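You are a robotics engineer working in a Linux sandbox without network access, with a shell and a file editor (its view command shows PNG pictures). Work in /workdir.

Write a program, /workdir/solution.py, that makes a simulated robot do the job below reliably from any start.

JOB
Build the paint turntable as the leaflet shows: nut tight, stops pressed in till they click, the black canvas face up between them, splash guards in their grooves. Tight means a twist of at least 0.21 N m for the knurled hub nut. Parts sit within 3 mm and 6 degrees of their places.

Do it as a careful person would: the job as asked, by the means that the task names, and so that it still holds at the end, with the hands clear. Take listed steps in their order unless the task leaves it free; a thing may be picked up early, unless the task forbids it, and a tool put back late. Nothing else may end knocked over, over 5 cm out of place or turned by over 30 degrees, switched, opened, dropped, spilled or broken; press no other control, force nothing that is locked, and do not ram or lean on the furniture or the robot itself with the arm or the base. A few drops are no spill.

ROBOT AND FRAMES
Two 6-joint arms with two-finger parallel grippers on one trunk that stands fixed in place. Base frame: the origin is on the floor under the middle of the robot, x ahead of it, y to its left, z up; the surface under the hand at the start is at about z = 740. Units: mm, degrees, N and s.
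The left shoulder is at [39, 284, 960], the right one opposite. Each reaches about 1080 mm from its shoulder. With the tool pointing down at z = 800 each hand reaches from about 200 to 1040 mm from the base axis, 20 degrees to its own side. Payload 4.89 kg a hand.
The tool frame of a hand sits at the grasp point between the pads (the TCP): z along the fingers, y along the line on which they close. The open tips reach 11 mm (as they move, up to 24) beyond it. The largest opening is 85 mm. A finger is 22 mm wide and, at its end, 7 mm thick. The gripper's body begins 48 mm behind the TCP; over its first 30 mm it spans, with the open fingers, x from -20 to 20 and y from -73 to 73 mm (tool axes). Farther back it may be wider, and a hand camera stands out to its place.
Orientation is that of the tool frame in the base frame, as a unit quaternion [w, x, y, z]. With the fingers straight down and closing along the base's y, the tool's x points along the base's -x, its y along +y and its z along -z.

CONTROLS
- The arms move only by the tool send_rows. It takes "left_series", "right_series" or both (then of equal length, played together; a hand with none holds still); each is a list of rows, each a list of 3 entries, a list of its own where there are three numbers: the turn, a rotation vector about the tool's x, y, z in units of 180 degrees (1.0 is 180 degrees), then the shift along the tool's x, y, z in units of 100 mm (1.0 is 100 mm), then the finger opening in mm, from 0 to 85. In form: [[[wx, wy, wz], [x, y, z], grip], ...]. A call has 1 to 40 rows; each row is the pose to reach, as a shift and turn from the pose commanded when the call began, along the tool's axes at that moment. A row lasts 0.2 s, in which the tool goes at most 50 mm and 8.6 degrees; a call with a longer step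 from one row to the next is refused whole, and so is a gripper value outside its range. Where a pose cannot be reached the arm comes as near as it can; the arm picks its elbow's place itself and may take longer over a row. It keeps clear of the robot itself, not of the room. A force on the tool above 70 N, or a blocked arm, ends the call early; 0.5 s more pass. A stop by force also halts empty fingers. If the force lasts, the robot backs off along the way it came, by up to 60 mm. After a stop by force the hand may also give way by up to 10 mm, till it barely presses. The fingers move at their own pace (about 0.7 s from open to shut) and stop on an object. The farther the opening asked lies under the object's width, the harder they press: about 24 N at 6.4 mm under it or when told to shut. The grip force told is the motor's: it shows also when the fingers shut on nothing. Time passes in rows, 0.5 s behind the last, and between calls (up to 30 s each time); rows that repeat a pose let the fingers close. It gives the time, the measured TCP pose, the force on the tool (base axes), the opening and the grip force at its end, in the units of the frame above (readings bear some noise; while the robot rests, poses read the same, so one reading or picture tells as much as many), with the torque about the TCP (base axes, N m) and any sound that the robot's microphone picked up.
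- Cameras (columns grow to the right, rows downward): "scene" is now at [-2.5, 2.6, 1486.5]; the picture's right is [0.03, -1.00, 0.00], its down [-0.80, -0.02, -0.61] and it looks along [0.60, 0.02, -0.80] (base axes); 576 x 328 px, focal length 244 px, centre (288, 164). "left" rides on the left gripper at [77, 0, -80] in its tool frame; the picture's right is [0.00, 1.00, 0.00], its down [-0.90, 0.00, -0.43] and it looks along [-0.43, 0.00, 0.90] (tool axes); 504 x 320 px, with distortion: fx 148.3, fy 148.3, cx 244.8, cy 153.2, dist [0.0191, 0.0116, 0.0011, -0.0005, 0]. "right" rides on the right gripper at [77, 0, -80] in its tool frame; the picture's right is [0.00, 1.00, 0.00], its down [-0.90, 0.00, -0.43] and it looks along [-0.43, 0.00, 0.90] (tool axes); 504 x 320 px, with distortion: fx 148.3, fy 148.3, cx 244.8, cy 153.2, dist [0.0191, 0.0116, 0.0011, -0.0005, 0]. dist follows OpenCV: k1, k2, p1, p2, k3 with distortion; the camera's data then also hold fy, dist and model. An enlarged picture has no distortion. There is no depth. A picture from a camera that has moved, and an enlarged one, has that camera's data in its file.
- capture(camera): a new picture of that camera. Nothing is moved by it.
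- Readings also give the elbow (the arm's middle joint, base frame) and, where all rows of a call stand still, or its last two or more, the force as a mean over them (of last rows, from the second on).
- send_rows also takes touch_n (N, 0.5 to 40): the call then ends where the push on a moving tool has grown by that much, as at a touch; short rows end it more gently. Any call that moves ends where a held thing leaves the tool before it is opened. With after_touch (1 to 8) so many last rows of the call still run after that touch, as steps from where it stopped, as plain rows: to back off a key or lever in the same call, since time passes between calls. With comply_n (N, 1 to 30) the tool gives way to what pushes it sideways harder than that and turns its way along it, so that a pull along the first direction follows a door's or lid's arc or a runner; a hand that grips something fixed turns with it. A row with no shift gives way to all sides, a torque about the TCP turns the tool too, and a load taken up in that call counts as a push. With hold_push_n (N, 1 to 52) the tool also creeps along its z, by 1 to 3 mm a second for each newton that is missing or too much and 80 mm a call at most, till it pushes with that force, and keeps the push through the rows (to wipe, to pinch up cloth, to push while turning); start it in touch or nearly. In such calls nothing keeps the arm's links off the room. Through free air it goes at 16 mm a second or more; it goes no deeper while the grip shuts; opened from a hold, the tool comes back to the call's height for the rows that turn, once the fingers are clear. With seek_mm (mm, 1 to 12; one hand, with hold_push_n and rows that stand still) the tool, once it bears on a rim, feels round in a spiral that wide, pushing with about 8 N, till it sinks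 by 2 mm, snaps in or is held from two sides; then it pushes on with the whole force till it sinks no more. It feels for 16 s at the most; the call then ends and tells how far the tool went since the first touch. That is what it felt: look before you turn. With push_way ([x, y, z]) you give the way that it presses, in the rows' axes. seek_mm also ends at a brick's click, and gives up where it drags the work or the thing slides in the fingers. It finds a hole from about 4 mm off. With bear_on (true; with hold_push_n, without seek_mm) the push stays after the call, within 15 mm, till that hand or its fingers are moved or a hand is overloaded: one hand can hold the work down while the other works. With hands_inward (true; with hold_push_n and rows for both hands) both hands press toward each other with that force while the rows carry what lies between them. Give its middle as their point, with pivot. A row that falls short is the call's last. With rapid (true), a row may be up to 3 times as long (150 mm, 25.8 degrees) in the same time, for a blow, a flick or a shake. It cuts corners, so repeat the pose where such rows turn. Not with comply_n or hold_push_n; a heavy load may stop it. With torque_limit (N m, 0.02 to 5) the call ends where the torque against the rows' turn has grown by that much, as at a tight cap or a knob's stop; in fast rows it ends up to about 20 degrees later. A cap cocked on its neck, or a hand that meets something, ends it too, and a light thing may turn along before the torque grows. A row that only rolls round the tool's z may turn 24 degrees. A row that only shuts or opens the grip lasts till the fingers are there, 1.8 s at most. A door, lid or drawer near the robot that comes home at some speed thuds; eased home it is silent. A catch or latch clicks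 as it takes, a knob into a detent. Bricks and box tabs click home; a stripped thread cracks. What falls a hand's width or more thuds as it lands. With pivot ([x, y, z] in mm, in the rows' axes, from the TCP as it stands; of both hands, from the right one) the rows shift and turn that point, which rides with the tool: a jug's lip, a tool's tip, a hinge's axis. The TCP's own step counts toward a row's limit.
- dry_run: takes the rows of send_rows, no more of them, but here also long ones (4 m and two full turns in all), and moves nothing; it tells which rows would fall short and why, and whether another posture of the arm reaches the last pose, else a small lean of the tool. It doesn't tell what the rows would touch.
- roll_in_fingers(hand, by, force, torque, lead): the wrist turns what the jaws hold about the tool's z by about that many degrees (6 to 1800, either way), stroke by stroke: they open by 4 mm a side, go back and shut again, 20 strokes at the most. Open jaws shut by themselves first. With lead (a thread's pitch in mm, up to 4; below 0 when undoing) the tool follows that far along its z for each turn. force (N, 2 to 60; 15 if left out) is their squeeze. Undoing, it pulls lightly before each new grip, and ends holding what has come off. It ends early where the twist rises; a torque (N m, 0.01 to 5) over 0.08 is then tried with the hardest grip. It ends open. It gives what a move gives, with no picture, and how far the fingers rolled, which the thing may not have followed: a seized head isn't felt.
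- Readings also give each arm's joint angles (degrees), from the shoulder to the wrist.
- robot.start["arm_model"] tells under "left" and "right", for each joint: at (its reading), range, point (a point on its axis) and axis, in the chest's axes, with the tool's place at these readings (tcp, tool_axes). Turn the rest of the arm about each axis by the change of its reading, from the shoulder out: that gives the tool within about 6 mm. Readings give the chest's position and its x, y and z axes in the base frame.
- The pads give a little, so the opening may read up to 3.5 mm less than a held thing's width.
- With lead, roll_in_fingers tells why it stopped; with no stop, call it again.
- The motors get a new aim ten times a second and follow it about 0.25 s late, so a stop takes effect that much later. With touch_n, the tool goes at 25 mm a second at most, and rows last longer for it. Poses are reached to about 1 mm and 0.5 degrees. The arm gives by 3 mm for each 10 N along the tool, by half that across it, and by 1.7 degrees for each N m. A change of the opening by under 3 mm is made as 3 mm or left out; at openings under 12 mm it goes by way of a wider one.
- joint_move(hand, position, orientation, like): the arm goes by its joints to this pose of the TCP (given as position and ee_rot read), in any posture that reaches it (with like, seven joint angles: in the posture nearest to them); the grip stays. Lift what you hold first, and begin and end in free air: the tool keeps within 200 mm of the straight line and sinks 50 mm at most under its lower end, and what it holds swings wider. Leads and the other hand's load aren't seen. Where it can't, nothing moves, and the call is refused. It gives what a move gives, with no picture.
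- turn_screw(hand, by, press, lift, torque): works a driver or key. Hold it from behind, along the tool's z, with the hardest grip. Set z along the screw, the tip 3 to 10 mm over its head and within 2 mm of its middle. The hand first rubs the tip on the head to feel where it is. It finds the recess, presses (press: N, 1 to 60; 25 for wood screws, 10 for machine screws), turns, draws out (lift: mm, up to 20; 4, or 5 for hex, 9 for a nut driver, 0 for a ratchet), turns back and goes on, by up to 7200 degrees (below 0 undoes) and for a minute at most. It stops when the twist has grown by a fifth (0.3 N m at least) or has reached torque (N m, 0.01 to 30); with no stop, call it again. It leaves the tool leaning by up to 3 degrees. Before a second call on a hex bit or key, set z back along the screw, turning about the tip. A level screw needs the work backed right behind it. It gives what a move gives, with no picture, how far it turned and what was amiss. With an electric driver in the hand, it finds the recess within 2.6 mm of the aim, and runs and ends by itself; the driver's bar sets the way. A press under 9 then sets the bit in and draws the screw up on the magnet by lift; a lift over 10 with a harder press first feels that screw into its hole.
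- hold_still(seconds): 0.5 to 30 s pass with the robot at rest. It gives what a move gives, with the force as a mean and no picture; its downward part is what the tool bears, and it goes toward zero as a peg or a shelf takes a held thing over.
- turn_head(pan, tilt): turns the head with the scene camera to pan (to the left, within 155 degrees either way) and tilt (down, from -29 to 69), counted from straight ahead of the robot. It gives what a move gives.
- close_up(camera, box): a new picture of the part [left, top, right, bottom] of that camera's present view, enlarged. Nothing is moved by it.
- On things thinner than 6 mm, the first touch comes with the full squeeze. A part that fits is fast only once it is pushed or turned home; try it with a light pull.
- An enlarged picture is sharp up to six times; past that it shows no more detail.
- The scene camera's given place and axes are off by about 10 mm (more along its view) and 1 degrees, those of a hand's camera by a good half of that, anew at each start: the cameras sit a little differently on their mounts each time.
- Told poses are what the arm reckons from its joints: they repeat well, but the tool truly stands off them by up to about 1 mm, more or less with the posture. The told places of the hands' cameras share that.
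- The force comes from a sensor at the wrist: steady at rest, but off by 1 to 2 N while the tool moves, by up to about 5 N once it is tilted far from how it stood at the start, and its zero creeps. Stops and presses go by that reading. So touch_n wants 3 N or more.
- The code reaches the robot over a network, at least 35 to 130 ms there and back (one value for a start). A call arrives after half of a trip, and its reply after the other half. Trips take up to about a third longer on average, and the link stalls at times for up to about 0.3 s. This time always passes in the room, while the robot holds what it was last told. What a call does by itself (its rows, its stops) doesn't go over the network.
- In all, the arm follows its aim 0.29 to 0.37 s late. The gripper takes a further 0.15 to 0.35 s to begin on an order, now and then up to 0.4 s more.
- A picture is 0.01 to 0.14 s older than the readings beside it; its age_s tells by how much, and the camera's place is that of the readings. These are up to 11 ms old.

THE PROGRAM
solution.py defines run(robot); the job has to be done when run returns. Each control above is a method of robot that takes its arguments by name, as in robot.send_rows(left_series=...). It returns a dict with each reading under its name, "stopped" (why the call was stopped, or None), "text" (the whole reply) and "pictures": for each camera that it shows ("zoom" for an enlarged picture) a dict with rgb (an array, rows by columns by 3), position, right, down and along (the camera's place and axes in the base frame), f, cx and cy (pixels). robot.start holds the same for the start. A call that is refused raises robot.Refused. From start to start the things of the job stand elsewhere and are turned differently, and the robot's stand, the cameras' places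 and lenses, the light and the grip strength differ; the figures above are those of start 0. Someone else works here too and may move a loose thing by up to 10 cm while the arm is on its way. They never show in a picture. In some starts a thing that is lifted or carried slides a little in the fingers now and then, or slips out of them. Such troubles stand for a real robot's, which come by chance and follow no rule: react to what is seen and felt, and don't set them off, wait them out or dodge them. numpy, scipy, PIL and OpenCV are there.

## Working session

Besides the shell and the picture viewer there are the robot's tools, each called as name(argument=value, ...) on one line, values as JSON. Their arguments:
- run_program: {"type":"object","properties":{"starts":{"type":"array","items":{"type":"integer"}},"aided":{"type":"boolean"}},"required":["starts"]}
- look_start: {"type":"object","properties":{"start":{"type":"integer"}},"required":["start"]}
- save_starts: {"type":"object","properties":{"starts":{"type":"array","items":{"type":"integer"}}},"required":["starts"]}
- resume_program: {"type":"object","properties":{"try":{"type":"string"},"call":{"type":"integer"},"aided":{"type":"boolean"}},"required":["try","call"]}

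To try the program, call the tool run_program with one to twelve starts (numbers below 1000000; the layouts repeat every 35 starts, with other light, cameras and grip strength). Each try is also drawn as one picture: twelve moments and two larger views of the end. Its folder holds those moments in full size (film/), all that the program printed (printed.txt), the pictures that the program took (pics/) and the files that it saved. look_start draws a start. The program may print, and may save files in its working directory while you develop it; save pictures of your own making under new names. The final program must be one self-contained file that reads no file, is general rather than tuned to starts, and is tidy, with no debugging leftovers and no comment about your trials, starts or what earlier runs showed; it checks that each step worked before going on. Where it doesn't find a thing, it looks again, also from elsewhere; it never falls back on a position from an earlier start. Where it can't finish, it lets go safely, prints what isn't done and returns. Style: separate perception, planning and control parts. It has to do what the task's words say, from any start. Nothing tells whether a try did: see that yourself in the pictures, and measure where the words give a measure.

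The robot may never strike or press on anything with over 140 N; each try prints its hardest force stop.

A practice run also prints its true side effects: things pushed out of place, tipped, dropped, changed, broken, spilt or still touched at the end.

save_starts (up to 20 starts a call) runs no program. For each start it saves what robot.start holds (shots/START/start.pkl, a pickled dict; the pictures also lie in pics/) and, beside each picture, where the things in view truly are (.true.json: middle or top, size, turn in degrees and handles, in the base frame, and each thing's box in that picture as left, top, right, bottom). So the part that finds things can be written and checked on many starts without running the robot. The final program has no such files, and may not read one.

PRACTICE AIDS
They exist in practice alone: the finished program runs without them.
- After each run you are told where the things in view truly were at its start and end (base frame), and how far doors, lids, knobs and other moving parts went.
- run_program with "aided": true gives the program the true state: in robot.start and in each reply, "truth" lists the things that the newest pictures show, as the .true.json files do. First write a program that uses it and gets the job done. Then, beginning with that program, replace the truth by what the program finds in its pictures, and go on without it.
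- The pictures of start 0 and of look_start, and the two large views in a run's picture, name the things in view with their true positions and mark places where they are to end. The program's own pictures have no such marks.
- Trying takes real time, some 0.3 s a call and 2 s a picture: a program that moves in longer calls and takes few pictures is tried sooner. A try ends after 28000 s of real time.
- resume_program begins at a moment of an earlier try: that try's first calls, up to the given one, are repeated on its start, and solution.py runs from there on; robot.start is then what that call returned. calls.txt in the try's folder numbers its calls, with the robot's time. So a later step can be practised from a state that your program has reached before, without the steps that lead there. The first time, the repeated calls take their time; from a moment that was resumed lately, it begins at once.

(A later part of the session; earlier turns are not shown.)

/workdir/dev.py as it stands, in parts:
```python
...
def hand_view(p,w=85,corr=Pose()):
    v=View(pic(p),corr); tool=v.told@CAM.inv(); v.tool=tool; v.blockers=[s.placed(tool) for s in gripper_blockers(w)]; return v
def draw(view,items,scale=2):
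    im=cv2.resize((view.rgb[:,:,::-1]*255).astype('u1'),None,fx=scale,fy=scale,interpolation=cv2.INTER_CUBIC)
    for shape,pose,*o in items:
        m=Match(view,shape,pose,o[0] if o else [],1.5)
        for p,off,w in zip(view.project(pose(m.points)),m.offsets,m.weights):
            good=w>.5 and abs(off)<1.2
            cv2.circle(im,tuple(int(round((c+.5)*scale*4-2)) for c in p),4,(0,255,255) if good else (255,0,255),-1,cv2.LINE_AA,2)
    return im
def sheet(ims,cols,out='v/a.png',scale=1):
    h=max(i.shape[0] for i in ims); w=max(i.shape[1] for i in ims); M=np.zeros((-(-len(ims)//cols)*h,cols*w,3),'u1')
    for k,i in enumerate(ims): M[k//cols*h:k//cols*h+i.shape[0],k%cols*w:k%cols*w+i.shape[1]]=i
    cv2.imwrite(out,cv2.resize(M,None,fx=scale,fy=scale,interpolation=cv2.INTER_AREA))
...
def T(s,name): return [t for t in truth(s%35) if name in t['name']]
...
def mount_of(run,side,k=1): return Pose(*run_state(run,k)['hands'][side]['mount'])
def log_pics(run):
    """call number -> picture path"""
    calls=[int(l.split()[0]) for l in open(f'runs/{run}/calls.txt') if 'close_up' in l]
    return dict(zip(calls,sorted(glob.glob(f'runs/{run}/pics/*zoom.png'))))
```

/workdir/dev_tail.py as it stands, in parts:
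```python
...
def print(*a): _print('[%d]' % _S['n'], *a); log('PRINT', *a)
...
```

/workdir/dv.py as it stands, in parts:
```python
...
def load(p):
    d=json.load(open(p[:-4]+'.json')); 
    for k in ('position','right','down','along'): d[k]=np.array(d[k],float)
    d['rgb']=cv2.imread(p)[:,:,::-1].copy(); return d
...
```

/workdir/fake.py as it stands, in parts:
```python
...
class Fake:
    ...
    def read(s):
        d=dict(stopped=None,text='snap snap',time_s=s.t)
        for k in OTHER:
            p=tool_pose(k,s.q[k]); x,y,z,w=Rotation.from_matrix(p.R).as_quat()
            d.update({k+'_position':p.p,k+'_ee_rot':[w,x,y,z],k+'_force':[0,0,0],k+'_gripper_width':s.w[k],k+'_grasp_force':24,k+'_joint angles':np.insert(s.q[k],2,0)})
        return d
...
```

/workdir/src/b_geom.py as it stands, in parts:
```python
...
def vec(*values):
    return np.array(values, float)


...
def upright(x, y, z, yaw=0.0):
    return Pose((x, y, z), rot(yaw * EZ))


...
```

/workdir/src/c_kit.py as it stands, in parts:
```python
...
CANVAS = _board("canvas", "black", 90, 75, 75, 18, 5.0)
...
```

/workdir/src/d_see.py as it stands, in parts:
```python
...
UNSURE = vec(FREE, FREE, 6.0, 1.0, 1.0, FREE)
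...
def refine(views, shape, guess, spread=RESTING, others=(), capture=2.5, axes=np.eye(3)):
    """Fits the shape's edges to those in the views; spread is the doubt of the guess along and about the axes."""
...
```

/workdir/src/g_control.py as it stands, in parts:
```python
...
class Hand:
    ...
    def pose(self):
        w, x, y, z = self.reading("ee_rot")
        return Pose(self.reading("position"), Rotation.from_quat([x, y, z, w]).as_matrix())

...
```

```bash
cd /workdir && grep -v send_rows runs/026_start1/log.txt | cut -c1-200 | tail -62
```

```text
[180 408s] === STEP 8 tighten the nut cpu 66 pics 55
[182 410s] sight l green cross arm merit 0.39 sup 0.39 col 0.99 shown 0.79 n 196 (5 fits) NONE | err [ 0.6  1.3 -4. ] yaw -0.3 truetilt 9
[184 415s] sight l green cross arm merit 0.64 sup 0.64 col 1.00 shown 0.75 n 150 (5 fits) moved [-0.14 -1.14] 0.5 | err [ 0.5  0.1 -4. ] yaw 0.2 truetilt 9
[185 415s] sight l orange cross arm merit 0.70 sup 0.70 col 1.00 shown 0.71 n 198 (1 fits) moved [-0.23 -0.02] -1.1 | err [-0.3  0.3  0. ] yaw 0.2 truetilt 0
[189 427s] sight r hub nut merit 0.92 sup 0.92 col 1.00 shown 1.00 n 125 (1 fits) moved [0.69 0.86] -0.0 | err [0.4 0.  0. ] yaw 0.0 truetilt 0
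[194 509s]    roll_in_fingers [('r', [699.8, -146.6, 843.7], [-0.2, -0.1, 0.0], 47.2)] the twist at the wrist rose to the torque asked for  914.0
[195 577s]    roll_in_fingers [('r', [700.4, -147.2, 842.4], [0.7, 0.3, -0.1], 47.2)]   1040.0
[196 612s]    roll_in_fingers [('r', [699.5, -147.1, 842.5], [0.0, -0.1, -0.3], 46.4)] the twist at the wrist rose to the torque asked for  187.0
[198 615s] sight r hub nut merit 0.94 sup 0.94 col 1.00 shown 1.00 n 125 (1 fits) moved [0.02 0.31] 0.0 | err [1.4 0.3 0. ] yaw 0.0 truetilt 0
[200 622s] === STEP 9 put in the stops cpu 68 pics 60
[202 627s] sight l green cross arm merit 0.83 sup 0.83 col 1.00 shown 0.78 n 193 (1 fits) moved [-0.04  1.28] -0.3 | err [0.4 0.4 0. ] yaw -0.1 truetilt 0
[203 627s] sight l orange cross arm merit 0.82 sup 0.82 col 1.00 shown 0.69 n 145 (1 fits) moved [ 0.78 -0.66] -0.2 | err [-0.6 -0.1  0. ] yaw 0.7 truetilt 0
[205 641s] plan stop right cost 1.5 wide 39 drop 0.0
[206 641s] sight r stop merit 0.96 sup 0.96 col 0.99 shown 1.00 n 112 (1 fits) moved [2.1  0.05] 0.0 | err [1.3 0.4 0. ] yaw 0.0 truetilt 0
[209 647s] seize r stop True width 26.0 force 19.4 tool [496.6  35.5 779.9] [-0. -0. -1.]
[213 654s] sight r orange cross arm merit 0.89 sup 0.89 col 1.00 shown 0.24 n 51 (1 fits) moved [ 0.65 -0.35] -0.3 | err [ 0.  -0.4  0. ] yaw 0.5 truetilt 0
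[215 656s] load r stop merit 0.95 sup 0.95 col 0.97 shown 0.85 n 89 (1 fits) hold change [-0.95  1.12 -0.02] [ 0.34 -0.32  0.  ]  | err [ 1.6  0.2 -0.5] yaw 0.0 truetilt 1
[218 659s] sight r orange cross arm merit 0.50 sup 0.50 col 1.00 shown 0.05 n 10 (1 fits) moved [-0.77  0.11] 0.1 | err [-0.7 -0.3  0. ] yaw 0.6 truetilt 0
[218 659s] lower True off [ 0.24 -0.07  0.53]
[221 662s] sight r stop merit 0.97 sup 0.97 col 1.00 shown 1.00 n 112 (1 fits) moved [ 0.1  -0.22] -0.0 | err [1.  0.3 0. ] yaw 0.0 truetilt 0
[223 674s] plan stop left cost 1.1 wide 39 drop 0.0
[224 674s] sight l stop merit 0.96 sup 0.96 col 0.99 shown 1.00 n 112 (1 fits) moved [ 1.34 -0.23] 0.0 | err [ 0.2 -0.   0. ] yaw 0.0 truetilt 0
[227 680s] seize l stop True width 26.0 force 19.6 tool [442.4  34.7 780. ] [ 0.   -0.01 -1.  ]
[230 685s] sight l orange cross arm merit 0.84 sup 0.84 col 1.00 shown 0.31 n 69 (1 fits) moved [0.07 0.71] 0.2 | err [0.1 0.3 0. ] yaw 0.7 truetilt 0
[232 686s] load l stop merit 0.97 sup 0.97 col 0.96 shown 0.89 n 94 (1 fits) hold change [-0.32  0.18  0.01] [-0.14 -0.11 -0.  ]  | err [0.7 0.8 0.5] yaw 0.0 truetilt 0
[237 691s] sight l orange cross arm merit 0.99 sup 0.99 col 0.78 shown 0.18 n 37 (1 fits) moved [ 0.24 -0.  ] -0.2 | err [0.4 0.3 0. ] yaw 0.5 truetilt 0
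[237 691s] lower True off [0.48 0.02 0.39]
[240 694s] sight l stop merit 0.94 sup 0.94 col 1.00 shown 1.00 n 112 (1 fits) moved [ 0.39 -0.08] 0.0 | err [ 0.6 -0.1  0. ] yaw 0.0 truetilt 0
[241 699s] plan stop left cost 1.1 wide 39 drop 0.0
[242 699s] sight l stop merit 0.97 sup 0.97 col 1.00 shown 1.00 n 112 (1 fits) moved [0.78 0.93] 0.0 | err [0.4 0.3 0. ] yaw 0.0 truetilt 0
[244 703s] seize l stop True width 26.0 force 20.6 tool [388.5  35.4 780.7] [-0.  0. -1.]
[247 711s] sight l green cross arm merit 0.84 sup 0.84 col 1.00 shown 0.33 n 67 (1 fits) moved [-0.22 -1.09] -0.2 | err [ 0.9 -0.3  0. ] yaw 0.7 truetilt 0
[249 712s] load l stop merit 0.96 sup 0.96 col 0.93 shown 0.89 n 94 (1 fits) hold change [-0.16  0.33 -0.02] [ 0.04 -0.4   0.  ]  | err [ 0.1 -0.2 -0.3] yaw 0.0 truetilt 0
[253 716s] sight l green cross arm merit 0.97 sup 0.97 col 0.94 shown 0.18 n 37 (1 fits) moved [0.2  0.08] 0.2 | err [ 0.1 -0.2  0. ] yaw -0.1 truetilt 0
[253 716s] lower True off [-0.36 -0.19  0.52]
[256 719s] sight l stop merit 0.96 sup 0.96 col 1.00 shown 1.00 n 112 (1 fits) moved [-0.37  0.02] 0.0 | err [-0.2 -0.3  0. ] yaw 0.0 truetilt 0
[260 738s] plan stop right cost 1.7 wide 39 drop 0.0
[261 738s] sight r stop merit 0.98 sup 0.98 col 1.00 shown 1.00 n 112 (1 fits) moved [2.05 1.48] -0.0 | err [1.3 0.6 0. ] yaw 0.0 truetilt 0
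[264 744s] seize r stop True width 26.0 force 20.0 tool [335.7  35.6 780.5] [ 0.  0. -1.]
[268 752s] sight r green cross arm merit 0.84 sup 0.84 col 1.00 shown 0.34 n 68 (1 fits) moved [0.09 1.08] -0.3 | err [0.  0.8 0. ] yaw -0.6 truetilt 0
[270 753s] load r stop merit 0.95 sup 0.95 col 0.82 shown 0.85 n 89 (1 fits) hold change [-0.08 -0.25 -0.01] [ 0.19 -0.14  0.  ]  | err [0.3 0.3 0.7] yaw 0.0 truetilt 1
[274 757s] sight r green cross arm merit 0.98 sup 0.98 col 0.97 shown 0.18 n 36 (1 fits) moved [0.08 0.11] -0.0 | err [0.1 0.9 0. ] yaw 0.4 truetilt 0
[274 757s] lower True off [-0.1   0.2   0.61]
[277 760s] sight r stop merit 0.95 sup 0.95 col 1.00 shown 1.00 n 112 (1 fits) moved [0.03 0.36] -0.0 | err [0.4 0.2 0. ] yaw 0.0 truetilt 0
[277 760s] === STEP 10 press the stops home cpu 80 pics 82
[288 796s] pressed 2
[291 805s] sight l green cross arm merit 0.86 sup 0.86 col 0.95 shown 0.55 n 137 (1 fits) moved [-0.18 -0.34] -0.2 | err [-0.2  0.4  0. ] yaw 0.2 truetilt 0
[292 805s] sight l orange cross arm merit 0.96 sup 0.96 col 0.98 shown 0.40 n 84 (1 fits) moved [-0.24  0.03] -0.4 | err [-0.3 -0.   0. ] yaw 0.2 truetilt 0
[300 827s] pressed 2
[303 836s] sight l green cross arm merit 0.91 sup 0.91 col 0.95 shown 0.56 n 138 (1 fits) moved [ 0.09 -0.03] 0.0 | err [-0.1  0.4  0. ] yaw 0.2 truetilt 0
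[304 836s] sight l orange cross arm merit 0.97 sup 0.97 col 0.98 shown 0.40 n 83 (1 fits) moved [-0.04 -0.07] 0.0 | err [-0.3 -0.1  0. ] yaw 0.2 truetilt 0
[304 836s] === STEP 11 lay in the canvas cpu 87 pics 86
[306 839s] sight l canvas merit 0.45 sup 0.45 col 1.00 shown 1.00 n 158 (4 fits) NONE | err [-2.9  1.5  0. ] yaw 0.4 truetilt 0
[308 842s] sight l canvas merit 0.41 sup 0.41 col 1.00 shown 1.00 n 192 (4 fits) NONE | err [-2.9  1.5  0. ] yaw 0.4 truetilt 0
[310 844s] sight l canvas merit 0.45 sup 0.45 col 1.00 shown 1.00 n 158 (4 fits) NONE | err [-2.9  1.5  0. ] yaw 0.4 truetilt 0
[316 862s] found again canvas [ 347.01 -208.23  780.  ]  | err [-678.  -178.2    0. ] yaw 0.2 truetilt 0
[324 888s] sight l green cross arm merit 0.90 sup 0.90 col 0.95 shown 0.56 n 139 (1 fits) moved [0.54 0.15] 1.2 | err [0.5 0.  0. ] yaw 0.4 truetilt 0
[325 888s] sight l orange cross arm merit 0.95 sup 0.95 col 1.00 shown 0.49 n 127 (1 fits) moved [0.18 0.18] -0.1 | err [ 0.1 -0.   0. ] yaw 0.3 truetilt 0
[329 902s] sight r green cross arm merit 0.94 sup 0.94 col 0.96 shown 0.54 n 134 (1 fits) moved [0.72 0.23] -0.4 | err [1.2 0.3 0. ] yaw 0.1 truetilt 0
[330 902s] sight r orange cross arm merit 0.92 sup 0.92 col 1.00 shown 0.49 n 133 (1 fits) moved [ 0.06 -0.15] 0.1 | err [0.9 0.  0. ] yaw -0.0 truetilt 0
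[330 902s] PRINT Stopped, as no hand can get at the canvas. Not done: lay in the canvas; square the cross to the base; put in the splash guards.
[331 910s] END cpu 111 pics 97
```

```bash
cd /workdir && grep -v send_rows runs/026_start12/log.txt | cut -c1-170 | sed -n '1,4p;30,135p' | sed 's/ shown [0-9.]* n [0-9]*//'
```

```text
[0 0s] === STEP 0 find the kit cpu 1 pics 0
[17 36s] cal left [  0.53   3.49 -16.12] [0.59 0.18 0.11]  | err [ 0.8 -0.7  0.5] yaw 0.0 truetilt 0
[31 74s] cal right [ 2.1   2.89 -2.14] [-0.14 -0.65 -0.35]  | err [-0.2 -0.8  0.5] yaw 0.1 truetilt 0
[46 129s] stock [644.73 -96.98 740.  ] -0.8147504226475387 [('washe', 842.0, 148.0), ('hub n', 244.0, 123.0), ('splas', 361.0, 11.0), ('stop', 447.0, 234.0), ('stop', 392
[94 219s] plan orange cross arm left cost 1.5 wide 38 drop 0.0
[95 219s] sight l orange cross arm merit 0.82 sup 0.82 col 0.99 (1 fits) moved [0.76 0.57] 0.1 | err [ 1.5 -0.7  0. ] yaw 0.5 truetilt 0
[98 225s] seize l orange cross arm True width 24.0 force 26.0 tool [894.2  41.1 768.9] [ 0.34  0.06 -0.94]
[101 231s] sight l hub merit 0.86 sup 0.86 col 0.98 (1 fits) moved [ 0.51 -0.35] -0.1 | err [ 1.1 -0.6  0.5] yaw 0.4 truetilt 0
[103 232s] load l orange cross arm merit 0.93 sup 0.93 col 0.94 (46 fits) hold change [ 1.09 -0.49  5.35] [-0.03  2.97 -0.01]  | err [ 3.2 -1.  -1. ] yaw
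[105 239s] lower True off [ 0.46 -0.04 -0.28]
[108 242s] sight l orange cross arm merit 0.86 sup 0.86 col 0.97 (1 fits) moved [-0.25  0.36] 0.2 | err [ 1.8 -0.2  0. ] yaw 0.5 truetilt 0
[108 242s] === STEP 5 lay the green arm across it cpu 47 pics 35
[109 247s] plan green cross arm left cost 1.4 wide 38 drop 0.0
[110 247s] sight l green cross arm merit 0.80 sup 0.80 col 1.00 (1 fits) moved [-0.32 -0.08] 0.0 | err [ 0.2 -1.3  0. ] yaw 0.0 truetilt 0
[112 251s] seize l green cross arm True width 24.0 force 20.4 tool [908.9 -26.5 769. ] [ 0.18 -0.28 -0.94]
[113 253s] PRINT green cross arm: what the left hand held slipped out
[115 257s] found again green cross arm [954.78 -97.23 740.  ]  | err [ 0.8 -0.2  0. ] yaw 0.5 truetilt 0
[116 263s] plan green cross arm left cost 1.4 wide 38 drop 0.0
[117 263s] sight l green cross arm merit 0.76 sup 0.76 col 1.00 (1 fits) moved [-0.44 -0.11] -0.0 | err [ 0.3 -0.3  0. ] yaw 0.4 truetilt 0
[119 268s] seize l green cross arm True width 24.0 force 25.6 tool [916.  -34.7 768.2] [ 0.18 -0.29 -0.94]
[122 274s] sight l orange cross arm merit 0.85 sup 0.85 col 0.91 (1 fits) moved [-0.65 -0.43] -0.3 | err [ 1.2 -0.7  0. ] yaw 0.3 truetilt 0
[124 275s] load l green cross arm merit 0.73 sup 0.73 col 1.00 (1 fits) hold change [0.31 0.14 0.03] [-0.01  0.42 -0.03]  | err [ 1.  -0.  -0.1] yaw 0.2 
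[129 283s] lower False off [-0.22 -0.45  6.11]
[132 286s] sight l orange cross arm merit 0.84 sup 0.84 col 0.89 (1 fits) moved [ 0.03 -0.6 ] 0.2 | err [ 0.2 -1.3  0. ] yaw -0.5 truetilt 0
[134 287s] load l green cross arm merit 0.80 sup 0.80 col 0.99 (1 fits) hold change [-1.41 -0.35  0.04] [-0.01 -0.63 -0.02]  | err [ 0.3 -1.2 -0.5] yaw -
[137 293s] lower True off [0.45 0.43 0.14]
[140 296s] sight l green cross arm merit 0.81 sup 0.81 col 0.99 (1 fits) moved [0.88 0.79] -0.3 | err [ 1.1 -0.5  0. ] yaw 0.2 truetilt 0
[140 296s] === STEP 6 lay on the second washer cpu 51 pics 43
[141 302s] plan washer left cost 3.1 wide 47 drop 6.0
[142 302s] sight l washer merit 0.96 sup 0.96 col 1.00 (1 fits) moved [0.01 0.22] 0.0 | err [ 0.9 -0.7  0. ] yaw 0.0 truetilt 0
[144 307s] seize l washer True width 32.8 force 20.8 tool [842.7 220.3 776.9] [ 0.  0. -1.]
[147 312s] sight l hub merit 0.67 sup 0.74 col 0.60 (1 fits) moved [-0.09 -0.21] -0.2 | err [ 1.  -0.8  0.5] yaw 0.2 truetilt 0
[149 314s] load l washer merit 0.95 sup 0.95 col 0.97 (1 fits) hold change [-1.48 -0.34 -0.01] [ 0.35 -0.42  0.  ]  | err [ 2.7 -0.8 -1.5] yaw 0.0 trueti
[153 319s] lower True off [-0.06  0.3   6.5 ]
[156 322s] sight l washer merit 0.93 sup 0.93 col 0.98 (1 fits) moved [0.36 0.01] 0.0 | err [ 1.3 -0.8  0. ] yaw 0.0 truetilt 0
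[156 322s] === STEP 7 put on the nut cpu 53 pics 47
[157 328s] plan hub nut left cost 1.9 wide 45 drop 0.0
[158 328s] sight l hub nut merit 0.88 sup 0.88 col 1.00 (1 fits) moved [ 0.48 -0.08] 0.0 | err [ 0.7 -1.6  0. ] yaw 0.0 truetilt 0
[161 334s] seize l hub nut True width 30.8 force 20.2 tool [245.7 122.9 766.1] [ 0. -0. -1.]
[165 341s] sight l hub merit 0.67 sup 0.75 col 0.60 (2 fits) moved [-0.55 -0.07] -0.1 | err [ 0.4 -0.9  0.5] yaw 0.0 truetilt 0
[167 342s] load l hub nut merit 0.93 sup 0.93 col 1.00 (1 fits) hold change [ 0.26 -0.35  0.01] [0.02 0.17 0.  ]  | err [ 2.  -0.1 -0.6] yaw 0.0 truetilt
[170 346s] lower True off [ 0.46  0.15 -0.62]
[173 349s] sight l hub nut merit 0.93 sup 0.93 col 1.00 (1 fits) moved [ 0.03 -0.09] -0.0 | err [ 0.5 -1.   0. ] yaw 0.0 truetilt 0
[173 349s] === STEP 8 tighten the nut cpu 56 pics 51
[175 351s] sight l green cross arm merit 0.67 sup 0.67 col 1.00 (5 fits) moved [ 0.32 -0.07] 0.4 | err [ 1.8 -0.8  0. ] yaw 0.2 truetilt 0
[176 351s] sight l orange cross arm merit 0.83 sup 0.83 col 1.00 (1 fits) moved [0.55 0.37] 0.0 | err [ 1.4 -1.3  0. ] yaw -0.4 truetilt 0
[180 368s] sight r hub nut merit 0.92 sup 0.92 col 1.00 (1 fits) moved [-1.24 -0.07] 0.0 | err [-0.5 -1.1  0. ] yaw 0.0 truetilt 0
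[185 439s]    roll_in_fingers [('r', [654.7, 90.0, 842.5], [-0.3, -0.4, -0.3], 47.2)]   1020.0
[186 504s]    roll_in_fingers [('r', [655.4, 90.2, 840.4], [-0.5, -0.6, -0.2], 47.2)]   900.0
[187 541s]    roll_in_fingers [('r', [654.5, 90.8, 840.1], [-0.4, -0.7, 0.0], 46.8)] the twist at the wrist rose to the torque asked for  260.0
[189 544s] sight r hub nut merit 0.92 sup 0.92 col 1.00 (1 fits) moved [0.27 0.55] 0.0 | err [-0.2 -0.6  0. ] yaw 0.0 truetilt 0
[191 553s] === STEP 9 put in the stops cpu 59 pics 55
[193 558s] sight l green cross arm merit 0.65 sup 0.65 col 1.00 (5 fits) moved [0.   0.44] 0.6 | err [ 0.8 -1.4  0. ] yaw -0.1 truetilt 0
[194 558s] sight l orange cross arm merit 0.85 sup 0.85 col 1.00 (1 fits) moved [ 0.01 -0.22] -0.7 | err [ 1.4 -1.   0. ] yaw 0.5 truetilt 0
[195 564s] plan stop left cost 1.1 wide 39 drop 0.0
[196 564s] sight l stop merit 0.97 sup 0.97 col 0.95 (1 fits) moved [ 0.66 -0.06] 0.0 | err [ 1.5 -0.8  0. ] yaw 0.0 truetilt 0
[199 570s] seize l stop True width 26.0 force 25.6 tool [447.8 234.1 780.9] [ 0.01 -0.   -1.  ]
[202 577s] sight l orange cross arm merit 0.89 sup 0.89 col 1.00 (1 fits) moved [-1.01  0.27] 0.1 | err [ 0.4 -0.8  0. ] yaw 0.6 truetilt 0
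[204 578s] load l stop merit 0.97 sup 0.97 col 0.89 (1 fits) hold change [ 0.42 -0.77  0.01] [-0.45  0.04  0.  ]  | err [ 1.4 -0.2 -0.1] yaw 0.0 truetilt 
[207 581s] sight l orange cross arm merit 0.69 sup 0.69 col 1.00 (1 fits) moved [-10.53   0.23] 0.0 | err [-10.1  -0.5   0. ] yaw -0.4 truetilt 0
[207 581s] lower False off [0.21 0.04 1.  ]
[210 584s] sight l orange cross arm merit 0.89 sup 0.89 col 1.00 (1 fits) moved [0.33 0.58] 0.1 | err [ 0.8 -0.2  0. ] yaw -0.3 truetilt 0
[212 585s] load l stop merit 0.98 sup 0.98 col 0.86 (1 fits) hold change [-0.15  0.46  0.01] [-0.27  0.03  0.  ]  | err [ 1.1 -1.1  0.6] yaw 0.0 truetilt 
[217 590s] sight l orange cross arm merit 0.70 sup 0.70 col 1.00 (1 fits) moved [-10.65  -0.6 ] 0.2 | err [-9.9 -0.8  0. ] yaw -0.1 truetilt 0
[217 590s] lower False off [0.13 0.29 1.09]
[220 592s] sight l orange cross arm merit 0.89 sup 0.89 col 1.00 (1 fits) moved [-0.11 -0.34] 0.3 | err [ 0.7 -0.5  0. ] yaw -0.0 truetilt 0
[222 594s] load l stop merit 0.97 sup 0.97 col 0.86 (1 fits) hold change [-0.24  0.16 -0.01] [-0.17  0.07  0.  ]  | err [ 1.8 -0.2 -0.2] yaw 0.0 truetilt 
[227 599s] sight l orange cross arm merit 0.96 sup 0.96 col 1.00 (1 fits) moved [-9.42 -0.11] 0.4 | err [-8.8 -0.6  0. ] yaw 0.3 truetilt 0
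[227 599s] lower False off [0.24 0.17 0.8 ]
[230 601s] sight l orange cross arm merit 0.90 sup 0.90 col 1.00 (1 fits) moved [ 0.06 -0.14] 0.4 | err [ 0.7 -0.7  0. ] yaw 0.4 truetilt 0
[232 602s] load l stop merit 0.97 sup 0.97 col 0.82 (1 fits) hold change [-0.34 -0.2  -0.01] [-0.08  0.03  0.  ]  | err [ 1.5 -0.1 -0.4] yaw 0.0 truetilt 
[237 608s] sight l orange cross arm merit 0.78 sup 0.78 col 1.00 (1 fits) moved [-0.11 -0.57] -0.1 | err [ 0.6 -1.2  0. ] yaw 0.3 truetilt 0
[237 608s] lower True off [-0.17 -0.46  0.32]
[240 611s] sight l stop merit 0.97 sup 0.97 col 1.00 (1 fits) moved [-0.71 -1.33] 0.0 | err [ 1. -1.  0.] yaw 0.0 truetilt 0
[241 616s] plan stop left cost 1.2 wide 39 drop 0.0
[242 616s] sight l stop merit 0.97 sup 0.97 col 0.95 (1 fits) moved [0.65 1.39] 0.0 | err [ 0.9 -0.6  0. ] yaw 0.0 truetilt 0
[245 622s] seize l stop True width 26.0 force 22.4 tool [393.6 234.5 780.1] [ 0.  0. -1.]
[248 626s] sight l orange cross arm merit 0.84 sup 0.84 col 1.00 (1 fits) moved [ 0.62 -0.28] -0.8 | err [ 1.3 -1.   0. ] yaw -0.4 truetilt 0
[250 627s] load l stop merit 0.84 sup 0.96 col 0.58 (1 fits) hold change [-0.94 -0.81  0.01] [ 0.   -0.46  0.  ]  | err [ 1.2 -1.4 -0.2] yaw 0.0 truetilt 
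[255 632s] sight l orange cross arm merit 0.81 sup 0.93 col 0.58 (1 fits) moved [0.1  0.21] 0.1 | err [ 1.4 -0.8  0. ] yaw -0.4 truetilt 0
[255 632s] lower True off [ 0.44 -0.34  1.08]
[258 635s] sight l stop merit 0.96 sup 0.96 col 1.00 (1 fits) moved [ 0.42 -0.16] 0.0 | err [ 1.8 -0.9  0. ] yaw 0.0 truetilt 0
[259 639s] plan stop left cost 1.4 wide 39 drop 0.0
[260 639s] sight l stop merit 0.97 sup 0.97 col 0.96 (1 fits) moved [0.31 0.8 ] 0.0 | err [ 0.9 -0.9  0. ] yaw 0.0 truetilt 0
[263 645s] seize l stop True width 26.0 force 22.7 tool [338.9 234.  780.3] [ 0.01 -0.01 -1.  ]
[266 652s] sight l green cross arm merit 0.88 sup 0.88 col 1.00 (1 fits) moved [-0.72  0.32] 0.0 | err [ 0.9 -1.   0. ] yaw -0.1 truetilt 0
[268 653s] load l stop merit 0.96 sup 0.96 col 0.94 (1 fits) hold change [-0.76 -0.43  0.01] [-0.48  0.09  0.  ]  | err [ 0.1 -1.5  0.1] yaw 0.0 truetilt 
[271 657s] sight l green cross arm merit 0.43 sup 0.43 col 0.75 (1 fits) NONE | err [ 0.9 -1.   0. ] yaw -0.1 truetilt 0
[271 657s] lower False off [ 0.21 -0.12  0.5 ]
[274 659s] sight l green cross arm merit 0.89 sup 0.89 col 1.00 (1 fits) moved [-0.19 -0.37] 0.5 | err [ 0.7 -1.4  0. ] yaw 0.4 truetilt 0
[276 660s] load l stop merit 0.97 sup 0.97 col 0.98 (1 fits) hold change [-0.38  0.52 -0.01] [-0.35  0.03  0.  ]  | err [ 0.2 -1.1 -0.1] yaw 0.0 truetilt 
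[281 666s] sight l green cross arm merit 0.40 sup 0.40 col 0.80 (1 fits) NONE | err [-0.3 -1.4  0. ] yaw 0.4 truetilt 0
[281 666s] lower False off [0.62 0.54 1.2 ]
[284 668s] sight l green cross arm merit 0.89 sup 0.89 col 1.00 (1 fits) moved [-0.18  0.38] -0.1 | err [ 0.6 -1.   0. ] yaw 0.4 truetilt 0
[286 670s] load l stop merit 0.97 sup 0.97 col 0.93 (1 fits) hold change [ 0.68 -0.52  0.02] [-0.19 -0.05  0.  ]  | err [ 0.2 -0.8  0.3] yaw 0.0 truetilt 
[291 674s] sight l green cross arm merit 0.80 sup 0.80 col 1.00 (1 fits) moved [ 0.83 -0.62] 0.5 | err [ 0.4 -1.6  0. ] yaw -0.1 truetilt 0
[291 674s] lower False off [0.37 0.53 0.19]
[294 677s] sight l green cross arm merit 0.89 sup 0.89 col 1.00 (1 fits) moved [ 0.46 -0.02] 0.8 | err [ 0. -1.  0.] yaw 0.2 truetilt 0
[296 678s] load l stop merit 0.98 sup 0.98 col 0.86 (1 fits) hold change [-0.2   0.38  0.  ] [-0.09  0.07 -0.  ]  | err [ 0.8 -1.   0.3] yaw 0.0 truetilt 
[299 681s] sight l green cross arm merit 0.75 sup 0.75 col 1.00 (1 fits) moved [-0.35  8.32] -0.6 | err [-0.3  8.3  0. ] yaw -0.4 truetilt 0
[299 681s] lower False off [-0.07 -0.26 -0.01]
[302 684s] sight l green cross arm merit 0.89 sup 0.89 col 1.00 (1 fits) moved [-0.22 -0.03] -0.6 | err [-0.2 -1.   0. ] yaw 0.5 truetilt 0
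[304 685s] load l stop merit 0.97 sup 0.97 col 0.85 (1 fits) hold change [ 0.02 -0.22  0.01] [-0.02  0.06 -0.  ]  | err [ 0.7 -1.3  0.3] yaw 0.0 truetilt 
[309 690s] sight l green cross arm merit 0.63 sup 0.63 col 1.00 (1 fits) moved [-0.01 11.06] 0.3 | err [-0.2 11.   0. ] yaw -0.1 truetilt 0
[309 690s] lower False off [ 0.49  0.45 -0.12]
[312 692s] sight l green cross arm merit 0.90 sup 0.90 col 1.00 (1 fits) moved [-0.02 -0.26] 0.4 | err [-0.2 -0.3  0. ] yaw -0.1 truetilt 0
[314 694s] load l stop merit 0.98 sup 0.98 col 0.90 (1 fits) hold change [-0.01 -0.03  0.01] [-0.02 -0.04  0.  ]  | err [ 0.2 -1.  -0.6] yaw 0.0 truetilt 
[318 698s] sight l green cross arm merit 0.53 sup 0.53 col 1.00 (1 fits) moved [-0.47 13.98] 0.4 | err [-0.7 13.7  0. ] yaw 0.4 truetilt 0
[318 698s] lower False off [ 0.4  -0.41  0.47]
[321 700s] sight l green cross arm merit 0.88 sup 0.88 col 1.00 (1 fits) moved [-0.16  0.02] -0.1 | err [ 0.6 -0.3  0. ] yaw -0.2 truetilt 0
```

```bash
cd /workdir && grep -v "send_rows.*\]  *$" runs/026_start12/log.txt | cut -c1-200 | awk -F'[][ ]' '$2>321' | sed 's/ shown [0-9.]* n [0-9]*//' | grep -v "load . stop" | head -70; python3 - <<'EOF'
import json
d=json.load(open('/workdir/runs/026_start12/state_09.json'))
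for n,p,k in d['things']: print(n,[round(x) for x in p[0]],end='; ')
EOF
```

```text
[328 706s] sight l green cross arm merit 0.75 sup 0.75 col 1.00 (1 fits) moved [-0.04 10.13] 0.2 | err [-0.4  9.9  0. ] yaw 0.0 truetilt 0
[328 706s] lower False off [ 0.48 -0.31 -0.24]
[331 709s] sight l green cross arm merit 0.88 sup 0.88 col 1.00 (1 fits) moved [ 0.57 -0.38] 0.1 | err [ 0.2 -0.6  0. ] yaw -0.1 truetilt 0
[338 715s] sight l green cross arm merit 0.75 sup 0.75 col 1.00 (1 fits) moved [-0.08 -0.54] -0.0 | err [ 0.1 -1.2  0. ] yaw -0.2 truetilt 0
[338 715s] lower True off [-0.24 -0.04  0.14]
[341 718s] sight l stop merit 0.96 sup 0.96 col 0.99 (1 fits) moved [0.   0.23] 0.0 | err [ 0.9 -1.4  0. ] yaw 0.0 truetilt 0
[343 734s] plan stop right cost 1.7 wide 39 drop 0.0
[344 734s] sight r stop merit 0.97 sup 0.97 col 1.00 (1 fits) moved [-0.71  0.58] 0.0 | err [-289.1  146.9  -55. ] yaw 0.0 truetilt 0
[346 738s] seize r stop True width 26.0 force 23.0 tool [284.6 234.2 780.6] [-0. -0. -1.]
[351 748s] sight r green cross arm merit 0.11 sup 0.35 col 0.00 (1 fits) NONE | err [-20.8  -0.6   0. ] yaw 5.9 truetilt 0
[353 753s] found base [675.36  88.77 740.  ]  | err [-0.6 -0.2  0.5] yaw 0.4 truetilt 0
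[355 758s] sight r green cross arm merit 0.89 sup 0.89 col 1.00 (1 fits) moved [0.78 0.06] 0.1 | err [-0.3 -1.   0. ] yaw 0.3 truetilt 0
[361 765s]    send_rows [('r', [680.4, 172.1, 838.4], [0.5, -0.4, 1.3], 26.0)] stopped in row 9 (right hand): the force on the tool changed by as much as was asked; the commanded pose now l  
[362 765s] sight r green cross arm merit 0.47 sup 0.47 col 1.00 (1 fits) NONE | err [-0.3 -3.  -2. ] yaw 0.3 truetilt 6
[362 765s] lower False off [0.04 0.15 2.85]
[365 768s] sight r green cross arm merit 0.89 sup 0.89 col 1.00 (1 fits) moved [-0.24 -0.65] 0.2 | err [-0.5 -0.6  0. ] yaw 0.5 truetilt 0
[371 774s]    send_rows [('r', [680.3, 171.0, 838.3], [0.2, -0.4, 1.6], 26.0)] stopped in row 8 (right hand): the force on the tool changed by as much as was asked; the commanded pose now l  
[372 774s] sight r green cross arm merit 0.28 sup 0.28 col 0.75 (1 fits) NONE | err [-0.5 -4.6 -2. ] yaw 0.5 truetilt 6
[372 774s] lower False off [0.53 0.52 2.73]
[375 777s] sight r green cross arm merit 0.91 sup 0.91 col 1.00 (1 fits) moved [-0.25 -0.09] -0.0 | err [-0.7 -0.7  0. ] yaw 0.5 truetilt 0
[379 781s]    send_rows [('r', [678.9, 171.6, 840.4], [0.5, 0.4, 1.1], 26.0)] stopped in row 8 (right hand): the force on the tool changed by as much as was asked; the commanded pose now l  
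[379 781s] lower False off [0.47 1.39 4.82]
[382 783s] sight r green cross arm merit 0.96 sup 0.96 col 1.00 (1 fits) moved [ 0.12 -0.52] 0.0 | err [-0.6 -1.2  0. ] yaw 0.5 truetilt 0
[388 789s]    send_rows [('r', [679.9, 169.9, 841.3], [0.4, -0.6, -0.2], 26.0)] stopped in row 7 (right hand): the force on the tool changed by as much as was asked; the commanded pose now l  
[388 789s] lower False off [-0.46  0.19  5.68]
[391 791s] sight r green cross arm merit 0.96 sup 0.96 col 1.00 (1 fits) moved [-0.03  0.01] -0.0 | err [-0.7 -1.2  0. ] yaw 0.4 truetilt 0
[398 797s] sight r green cross arm merit 0.85 sup 0.85 col 1.00 (1 fits) moved [-0.7  -8.39] 0.4 | err [ -1.3 -10.6   0. ] yaw -0.1 truetilt 0
[398 797s] lower False off [-0.27 -0.52 -0.09]
[401 800s] sight r green cross arm merit 0.96 sup 0.96 col 1.00 (1 fits) moved [0.23 0.3 ] 0.6 | err [-0.4 -0.9  0. ] yaw 0.0 truetilt 0
[405 804s]    send_rows [('r', [678.4, 168.9, 841.9], [0.0, -0.1, -0.9], 26.0)] stopped in row 7 (right hand): the force on the tool changed by as much as was asked; the commanded pose now l  
[405 804s] lower False off [-0.13  0.16  6.31]
[408 806s] sight r green cross arm merit 0.97 sup 0.97 col 1.00 (1 fits) moved [-0.24 -0.07] 0.1 | err [-0.7 -1.   0. ] yaw 0.1 truetilt 0
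[415 812s] sight r green cross arm merit 0.94 sup 0.94 col 1.00 (1 fits) moved [-0.37 -9.88] -0.2 | err [ -1.  -10.9   0. ] yaw -0.1 truetilt 0
[415 812s] lower False off [ 0.38 -0.13  0.51]
[418 814s] sight r green cross arm merit 0.96 sup 0.96 col 1.00 (1 fits) moved [-0.04 -0.14] -0.2 | err [-0.7 -1.1  0. ] yaw -0.1 truetilt 0
[423 818s] sight r green cross arm merit 0.57 sup 0.57 col 1.00 (1 fits) moved [ -0.29 -12.49] 0.3 | err [ -1.  -13.6   0. ] yaw 0.2 truetilt 0
[423 818s] lower False off [ 0.12 -0.05  0.82]
[426 820s] sight r green cross arm merit 0.97 sup 0.97 col 1.00 (1 fits) moved [0.12 0.2 ] 0.2 | err [-0.6 -0.9  0. ] yaw 0.1 truetilt 0
[433 826s] sight r green cross arm merit 0.56 sup 0.56 col 1.00 (1 fits) moved [ -0.59 -12.96] -0.0 | err [ -1.2 -13.9   0. ] yaw 0.1 truetilt 0
[433 826s] lower False off [-0.19 -0.04  0.7 ]
[434 828s] PRINT Stopped, as no free path for the right arm to [284. 235. 804.]. Not done: put in the stops; press the stops home; lay in the canvas; square the cross to the base; put in the splash gu
[435 846s]    send_rows [('r', [678.6, 170.4, 834.2], [-0.1, 0.0, 1.2], 26.0)] stopped in row 8 (right hand): the force on the tool changed by as much as was asked; the commanded pose now l  
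[439 858s] END cpu 94 pics 129
base [656, 89, 740]; leaflet [645, -97, 740]; washer [656, 89, 757]; hub nut [655, 89, 810]; splash guard [361, 11, 746]; stop [447, 234, 754]; stop [392, 233, 754]; orange cross arm [655, 89, 794]; washer [656, 89, 808]; hub [656, 89, 770]; thrust bearing [656, 89, 759]; green cross arm [656, 89, 794]; canvas [975, 167, 780]; stop [285, 233, 754]; stop [339, 233, 754]; splash guard [361, 46, 746]; splash guard [361, -59, 746]; splash guard [361, -24, 746]; 
```

View /workdir/runs/026_start12/film.png

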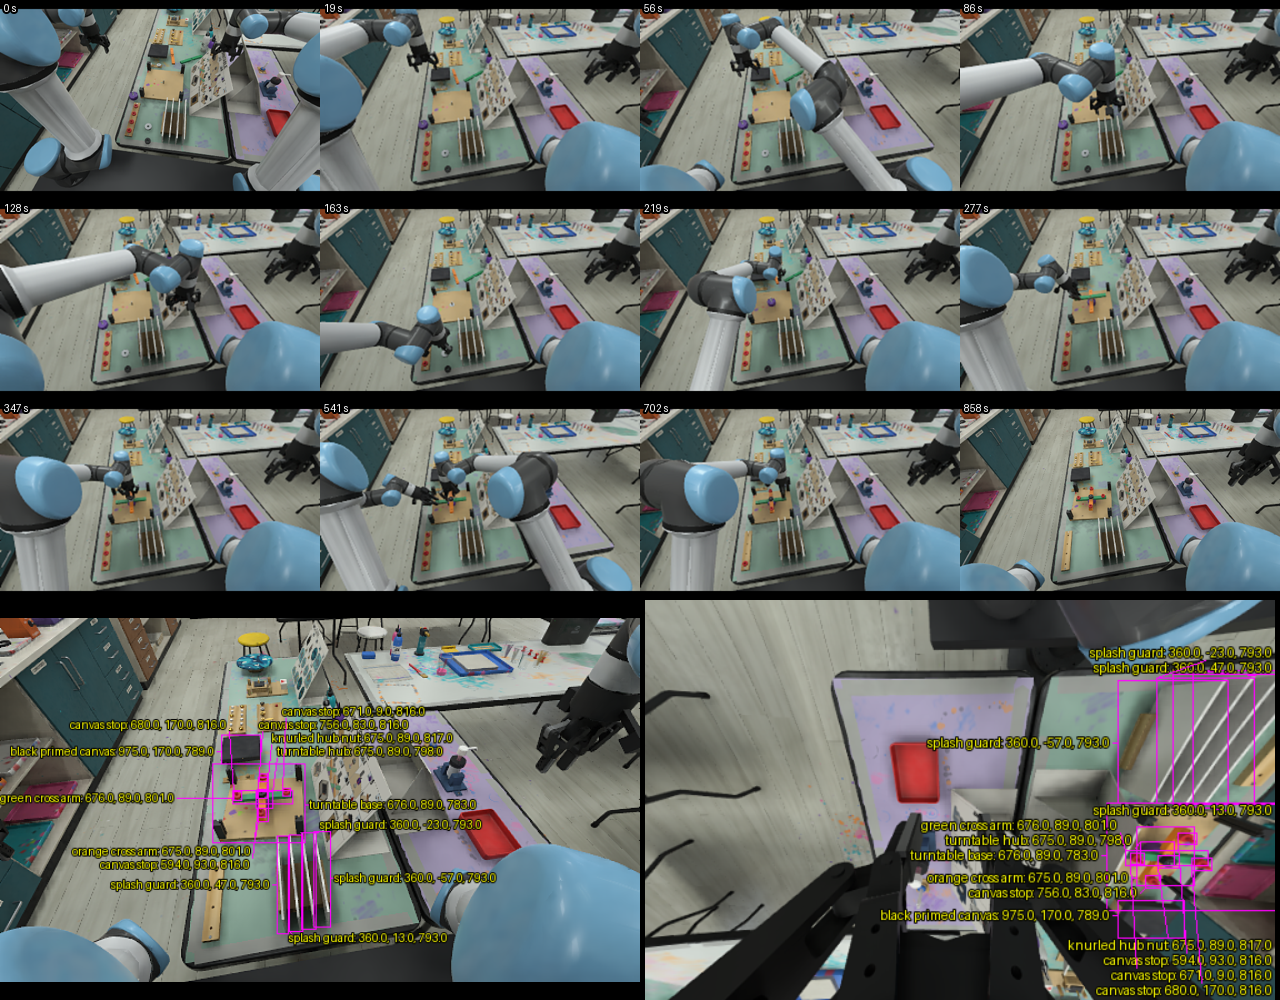

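```bash
cd /workdir && sed -n '340,352p' runs/026_start12/calls.txt | cut -c1-250; ls runs/026_start12/pics | sed -n '95,110p'; for r in 021_start12 022_start12 021_start42; do echo $r; ls runs/$r | tr '\n' ' '; head -c 1200 runs/$r/printed.txt; done
```

```text
340 718.2 s send_rows
341 718.3 s close_up
342 725.9 s send_rows
343 733.8 s send_rows
344 733.8 s close_up
345 737.0 s send_rows
346 738.4 s send_rows
347 740.5 s send_rows
348 742.0 s send_rows
349 747.4 s send_rows
350 748.3 s send_rows
351 748.4 s close_up
352 753.0 s send_rows
178_zoom.json
178_zoom.png
180_zoom.json
180_zoom.png
187_zoom.json
187_zoom.png
190_zoom.json
190_zoom.png
197_zoom.json
197_zoom.png
199_zoom.json
199_zoom.png
206_zoom.json
206_zoom.png
208_zoom.json
208_zoom.png
021_start12
calls.txt film film.png pics printed.txt solution.py    26  l [651.7  80.6 865.3] w 85.2 gf 0.0 F [0.3 0.4 0.2] T [-0.04  0.04  0.01] 
   29  l [664.3  87.1 864.9] w 85.2 gf 0.0 F [0.2 0.2 0. ] T [-0.05  0.03  0.  ] 
   32  l [658.3  99.3 865.1] w 85.2 gf 0.2 F [ 0.5 -0.2  0. ] T [0.03 0.07 0.01] 
   48  r [651.2  80.8 864.3] w 85.2 gf 0.2 F [-0.2  0.   0.1] T [ 0.   -0.04  0.  ] 
   51  r [663.9  87.1 865. ] w 85.2 gf 0.0 F [-0.4  0.2 -0.3] T [-0.03 -0.05  0.  ] 
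   54  r [657.7  99.8 865.1] w 85.2 gf 0.1 F [-0.2  0.1  0.1] T [-0.02 -0.03  0.  ] 
022_start12
calls.txt film film.png pics printed.txt solution.py rough [652.41  89.03 740.  ] 1.1713764918106098 [ 665.62 -102.94  740.  ] 0.544729833477139
calibrating again: the spindle is not where it was seen
cal [1.6759436408827473, 3.0968214561644136, -16.67173720123192] [0.4600171833720797, -0.13591522258171657, 0.5875449721246542] [639.62  64.02 740.  ] -0.5366144451424146
[('splas', 361.0, 47.0), ('orang', 980.0, 55.0), ('green', 955.0, -101.0), ('stop', 448.0, 233.0), ('stop', 394.0, 233.0), ('washe', 843.0, 150.0), ('stop', 341.0, 234.0), ('hub', 526.0, 272.0), ('splas', 360.0, -59.0), ('washe', 844.0, 222.0), ('splas', 360.0, -24.0), ('hub n', 246.0, 125.0), ('thrus', 328.0, 137.0), ('splas', 361.0, 11.0), ('stop', 285.0, 235.0), ('canva', 977.0, 169.0)]
cal [ 1.78  3.   -2.2 ] [-0.16 -0.55 -0.49] [638.69  64.03 740.  ] 0.24293515520608222 175.7
021_start42
calls.txt film film.png pics printed.txt solution.py    24  l [651.2 -69.9 865.1] w 85.3 gf 0.0 F [0.  0.1 0.6] T [ 0.   -0.02  0.02] 
   27  l [664.3 -63.7 864.6] w 85.3 gf 0.0 F [-0.3  0.   0.6] T [ 0.   -0.05  0.  ] 
   30  l [658.  -51.  864.6] w 85.3 gf 0.2 F [ 0.1 -0.1  0. ] T [0.02 0.   0.  ] 
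   49  r [651.2 -69.  865.2] w 85.3 gf 0.1 F [-0.2  0.5  0. ] T [-0.06 -0.04  0.02] 
   52  r [664.1 -63.2 864.9] w 85.3 gf 0.1 F [-0.5  0.5  0.1] T [-0.08 -0.06  0.  ] 
   56  r [658. -50. 865.] w 85.3 gf 0.0 F [ 0.2  0.4 -0.3] T [-0.03  0.01  0.  ] 
```

```bash
cd /workdir && grep "load . stop" runs/026_start12/log.txt | awk -F'[][ ]' '$2>341' | cut -c1-200 | sed 's/ shown [0-9.]* n [0-9]*//'; python3 - <<'EOF'
exec(open('dev.py').read())
P=log_pics('026_start12'); ks=[k for k in P if 354<=k<=365]; print(ks)
sheet([cv2.imread(P[k]) for k in ks[:4]],2)
P=log_pics('026_start1'); 
sheet([cv2.imread(P[k]) for k in (306,308,310,312)],2,'v/b.png')
EOF
```

```text
[357 760s] load r stop merit 0.67 sup 0.67 col 0.75 (1 fits) hold change [ 1.46 -0.72 -0.01] [-0.11  2.35  0.  ]  | err [-74.1  86.3  15.1] yaw 0.0 truetilt 0
[367 769s] load r stop merit 0.75 sup 0.77 col 0.67 (1 fits) hold change [ 0.19  0.13 -0.01] [-0.35  2.21  0.  ]  | err [86.7 75.  15.7] yaw 0.0 truetilt 0
[377 778s] load r stop merit 0.82 sup 0.82 col 0.88 (1 fits) hold change [ 0.39  0.15 -0.02] [-0.5   1.38  0.  ]  | err [-75.5  85.5  15.7] yaw 0.0 truetilt 0
[384 784s] load r stop merit 0.87 sup 0.87 col 0.88 (1 fits) hold change [ 0.41  0.06 -0.  ] [-0.45  0.58  0.  ]  | err [-75.1  85.4  16.1] yaw 0.0 truetilt 0
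[393 792s] load r stop merit 0.91 sup 0.91 col 0.81 (1 fits) hold change [-0.08 -0.05 -0.01] [-0.51  0.42  0.  ]  | err [86.2 76.1 15.6] yaw 0.0 truetilt 0
[403 801s] load r stop merit 0.93 sup 0.93 col 0.90 (1 fits) hold change [ 0.04  0.22 -0.01] [-0.35  0.33  0.  ]  | err [85.2 77.2 15. ] yaw 0.0 truetilt 0
[410 807s] load r stop merit 0.94 sup 0.94 col 0.84 (1 fits) hold change [-0.11  0.22  0.01] [-0.3  -0.45  0.  ]  | err [85.5 77.3 15.4] yaw 0.0 truetilt 0
[420 815s] load r stop merit 0.91 sup 0.91 col 0.88 (1 fits) hold change [-0.03 -0.43  0.02] [-0.06 -0.21  0.  ]  | err [-75.6  85.9  15.2] yaw 0.0 truetilt 0
[428 822s] load r stop merit 0.92 sup 0.92 col 0.75 (1 fits) hold change [0.03 0.39 0.  ] [-0.09  0.18  0.  ]  | err [85.3 76.9 15.3] yaw 0.0 truetilt 0
[355, 357, 362, 365]
```

View /workdir/v/a.png

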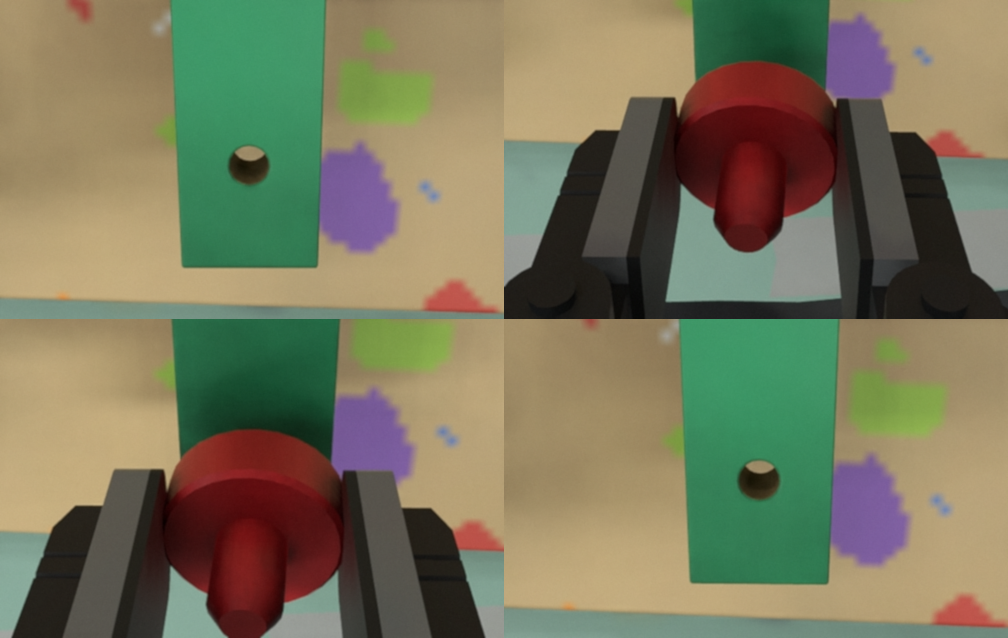

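View /workdir/v/b.png

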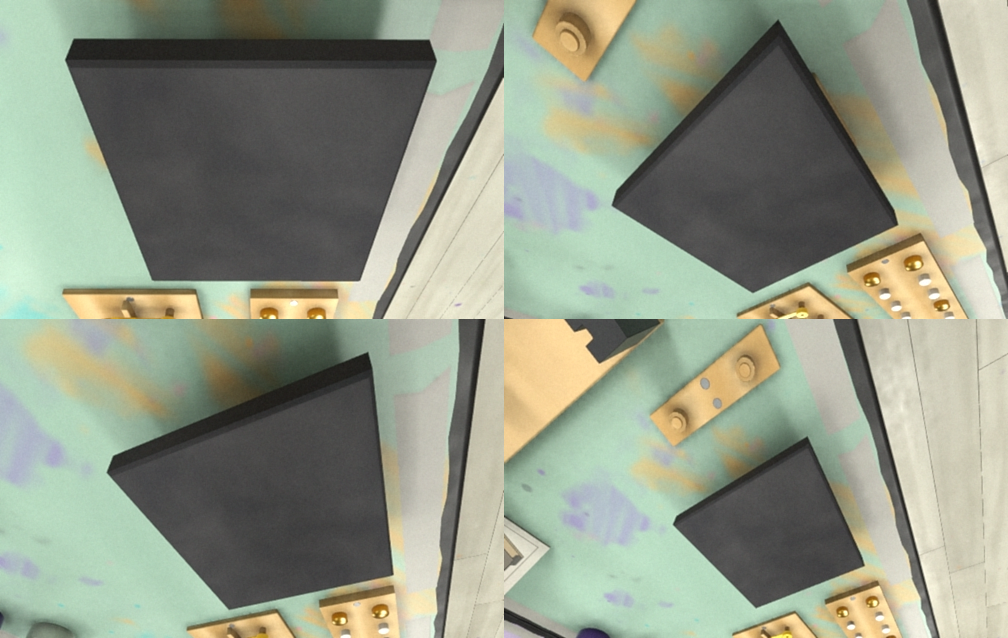

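```bash
cd /workdir && cat > t22.py <<'EOF'
exec(open('dev.py').read())
run='026_start1'; P=log_pics(run); ims=[]
for k in (306,308,310,312):
    v=hand_view(P[k],0,mount_of(run,'left',11))
    g=upright(1025,-30,780,0)
    f=refine([v],CANVAS,g); f2=refine([v],CANVAS,g,UNSURE); f3=refine([v],CANVAS,g,vec(50,50,6,3,3,50))
    print(k,v.camera.p,[ (round(x.support,2),x.pose.p,round(x.pose.tilt,1)) for x in (f,f2,f3)])
    ims.append(draw(v,[(CANVAS,f.pose)]))
sheet(ims,2,scale=.7)
print({s:T(s,'primed')[0].get('size') for s in (0,1,2,3,5,8)})
EOF
python3 t22.py
```

```text
306 [855.94 -25.18 973.26] [(0.43, array([1023.66,  -30.88,  779.99]), 0.1), (0.76, array([1025.85,  -29.81,  777.34]), 0.3), (0.77, array([1025.85,  -29.81,  777.34]), 0.3)]
308 [895.74  80.82 973.24] [(0.47, array([1024.58,  -29.68,  779.99]), 0.0), (0.84, array([1025.33,  -30.43,  777.09]), 0.5), (0.86, array([1025.76,  -30.65,  776.55]), 0.8)]
310 [867.68  31.87 973.67] [(0.45, array([1025.07,  -30.01,  779.99]), 0.0), (0.82, array([1025.26,  -29.88,  777.54]), 0.1), (0.82, array([1025.27,  -29.89,  777.53]), 0.1)]
312 [ 860.41   67.86 1043.77] [(0.62, array([1024.44,  -28.12,  779.99]), 0.1), (0.82, array([1025.77,  -30.13,  776.1 ]), 0.2), (0.82, array([1025.82,  -30.14,  776.05]), 0.3)]
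{0: [150.0, 150.0, 18.0], 1: [150.0, 150.0, 18.0], 2: [150.0, 150.0, 18.0], 3: [150.0, 150.0, 18.0], 5: [150.0, 150.0, 18.0], 8: [150.0, 150.0, 18.0]}
```

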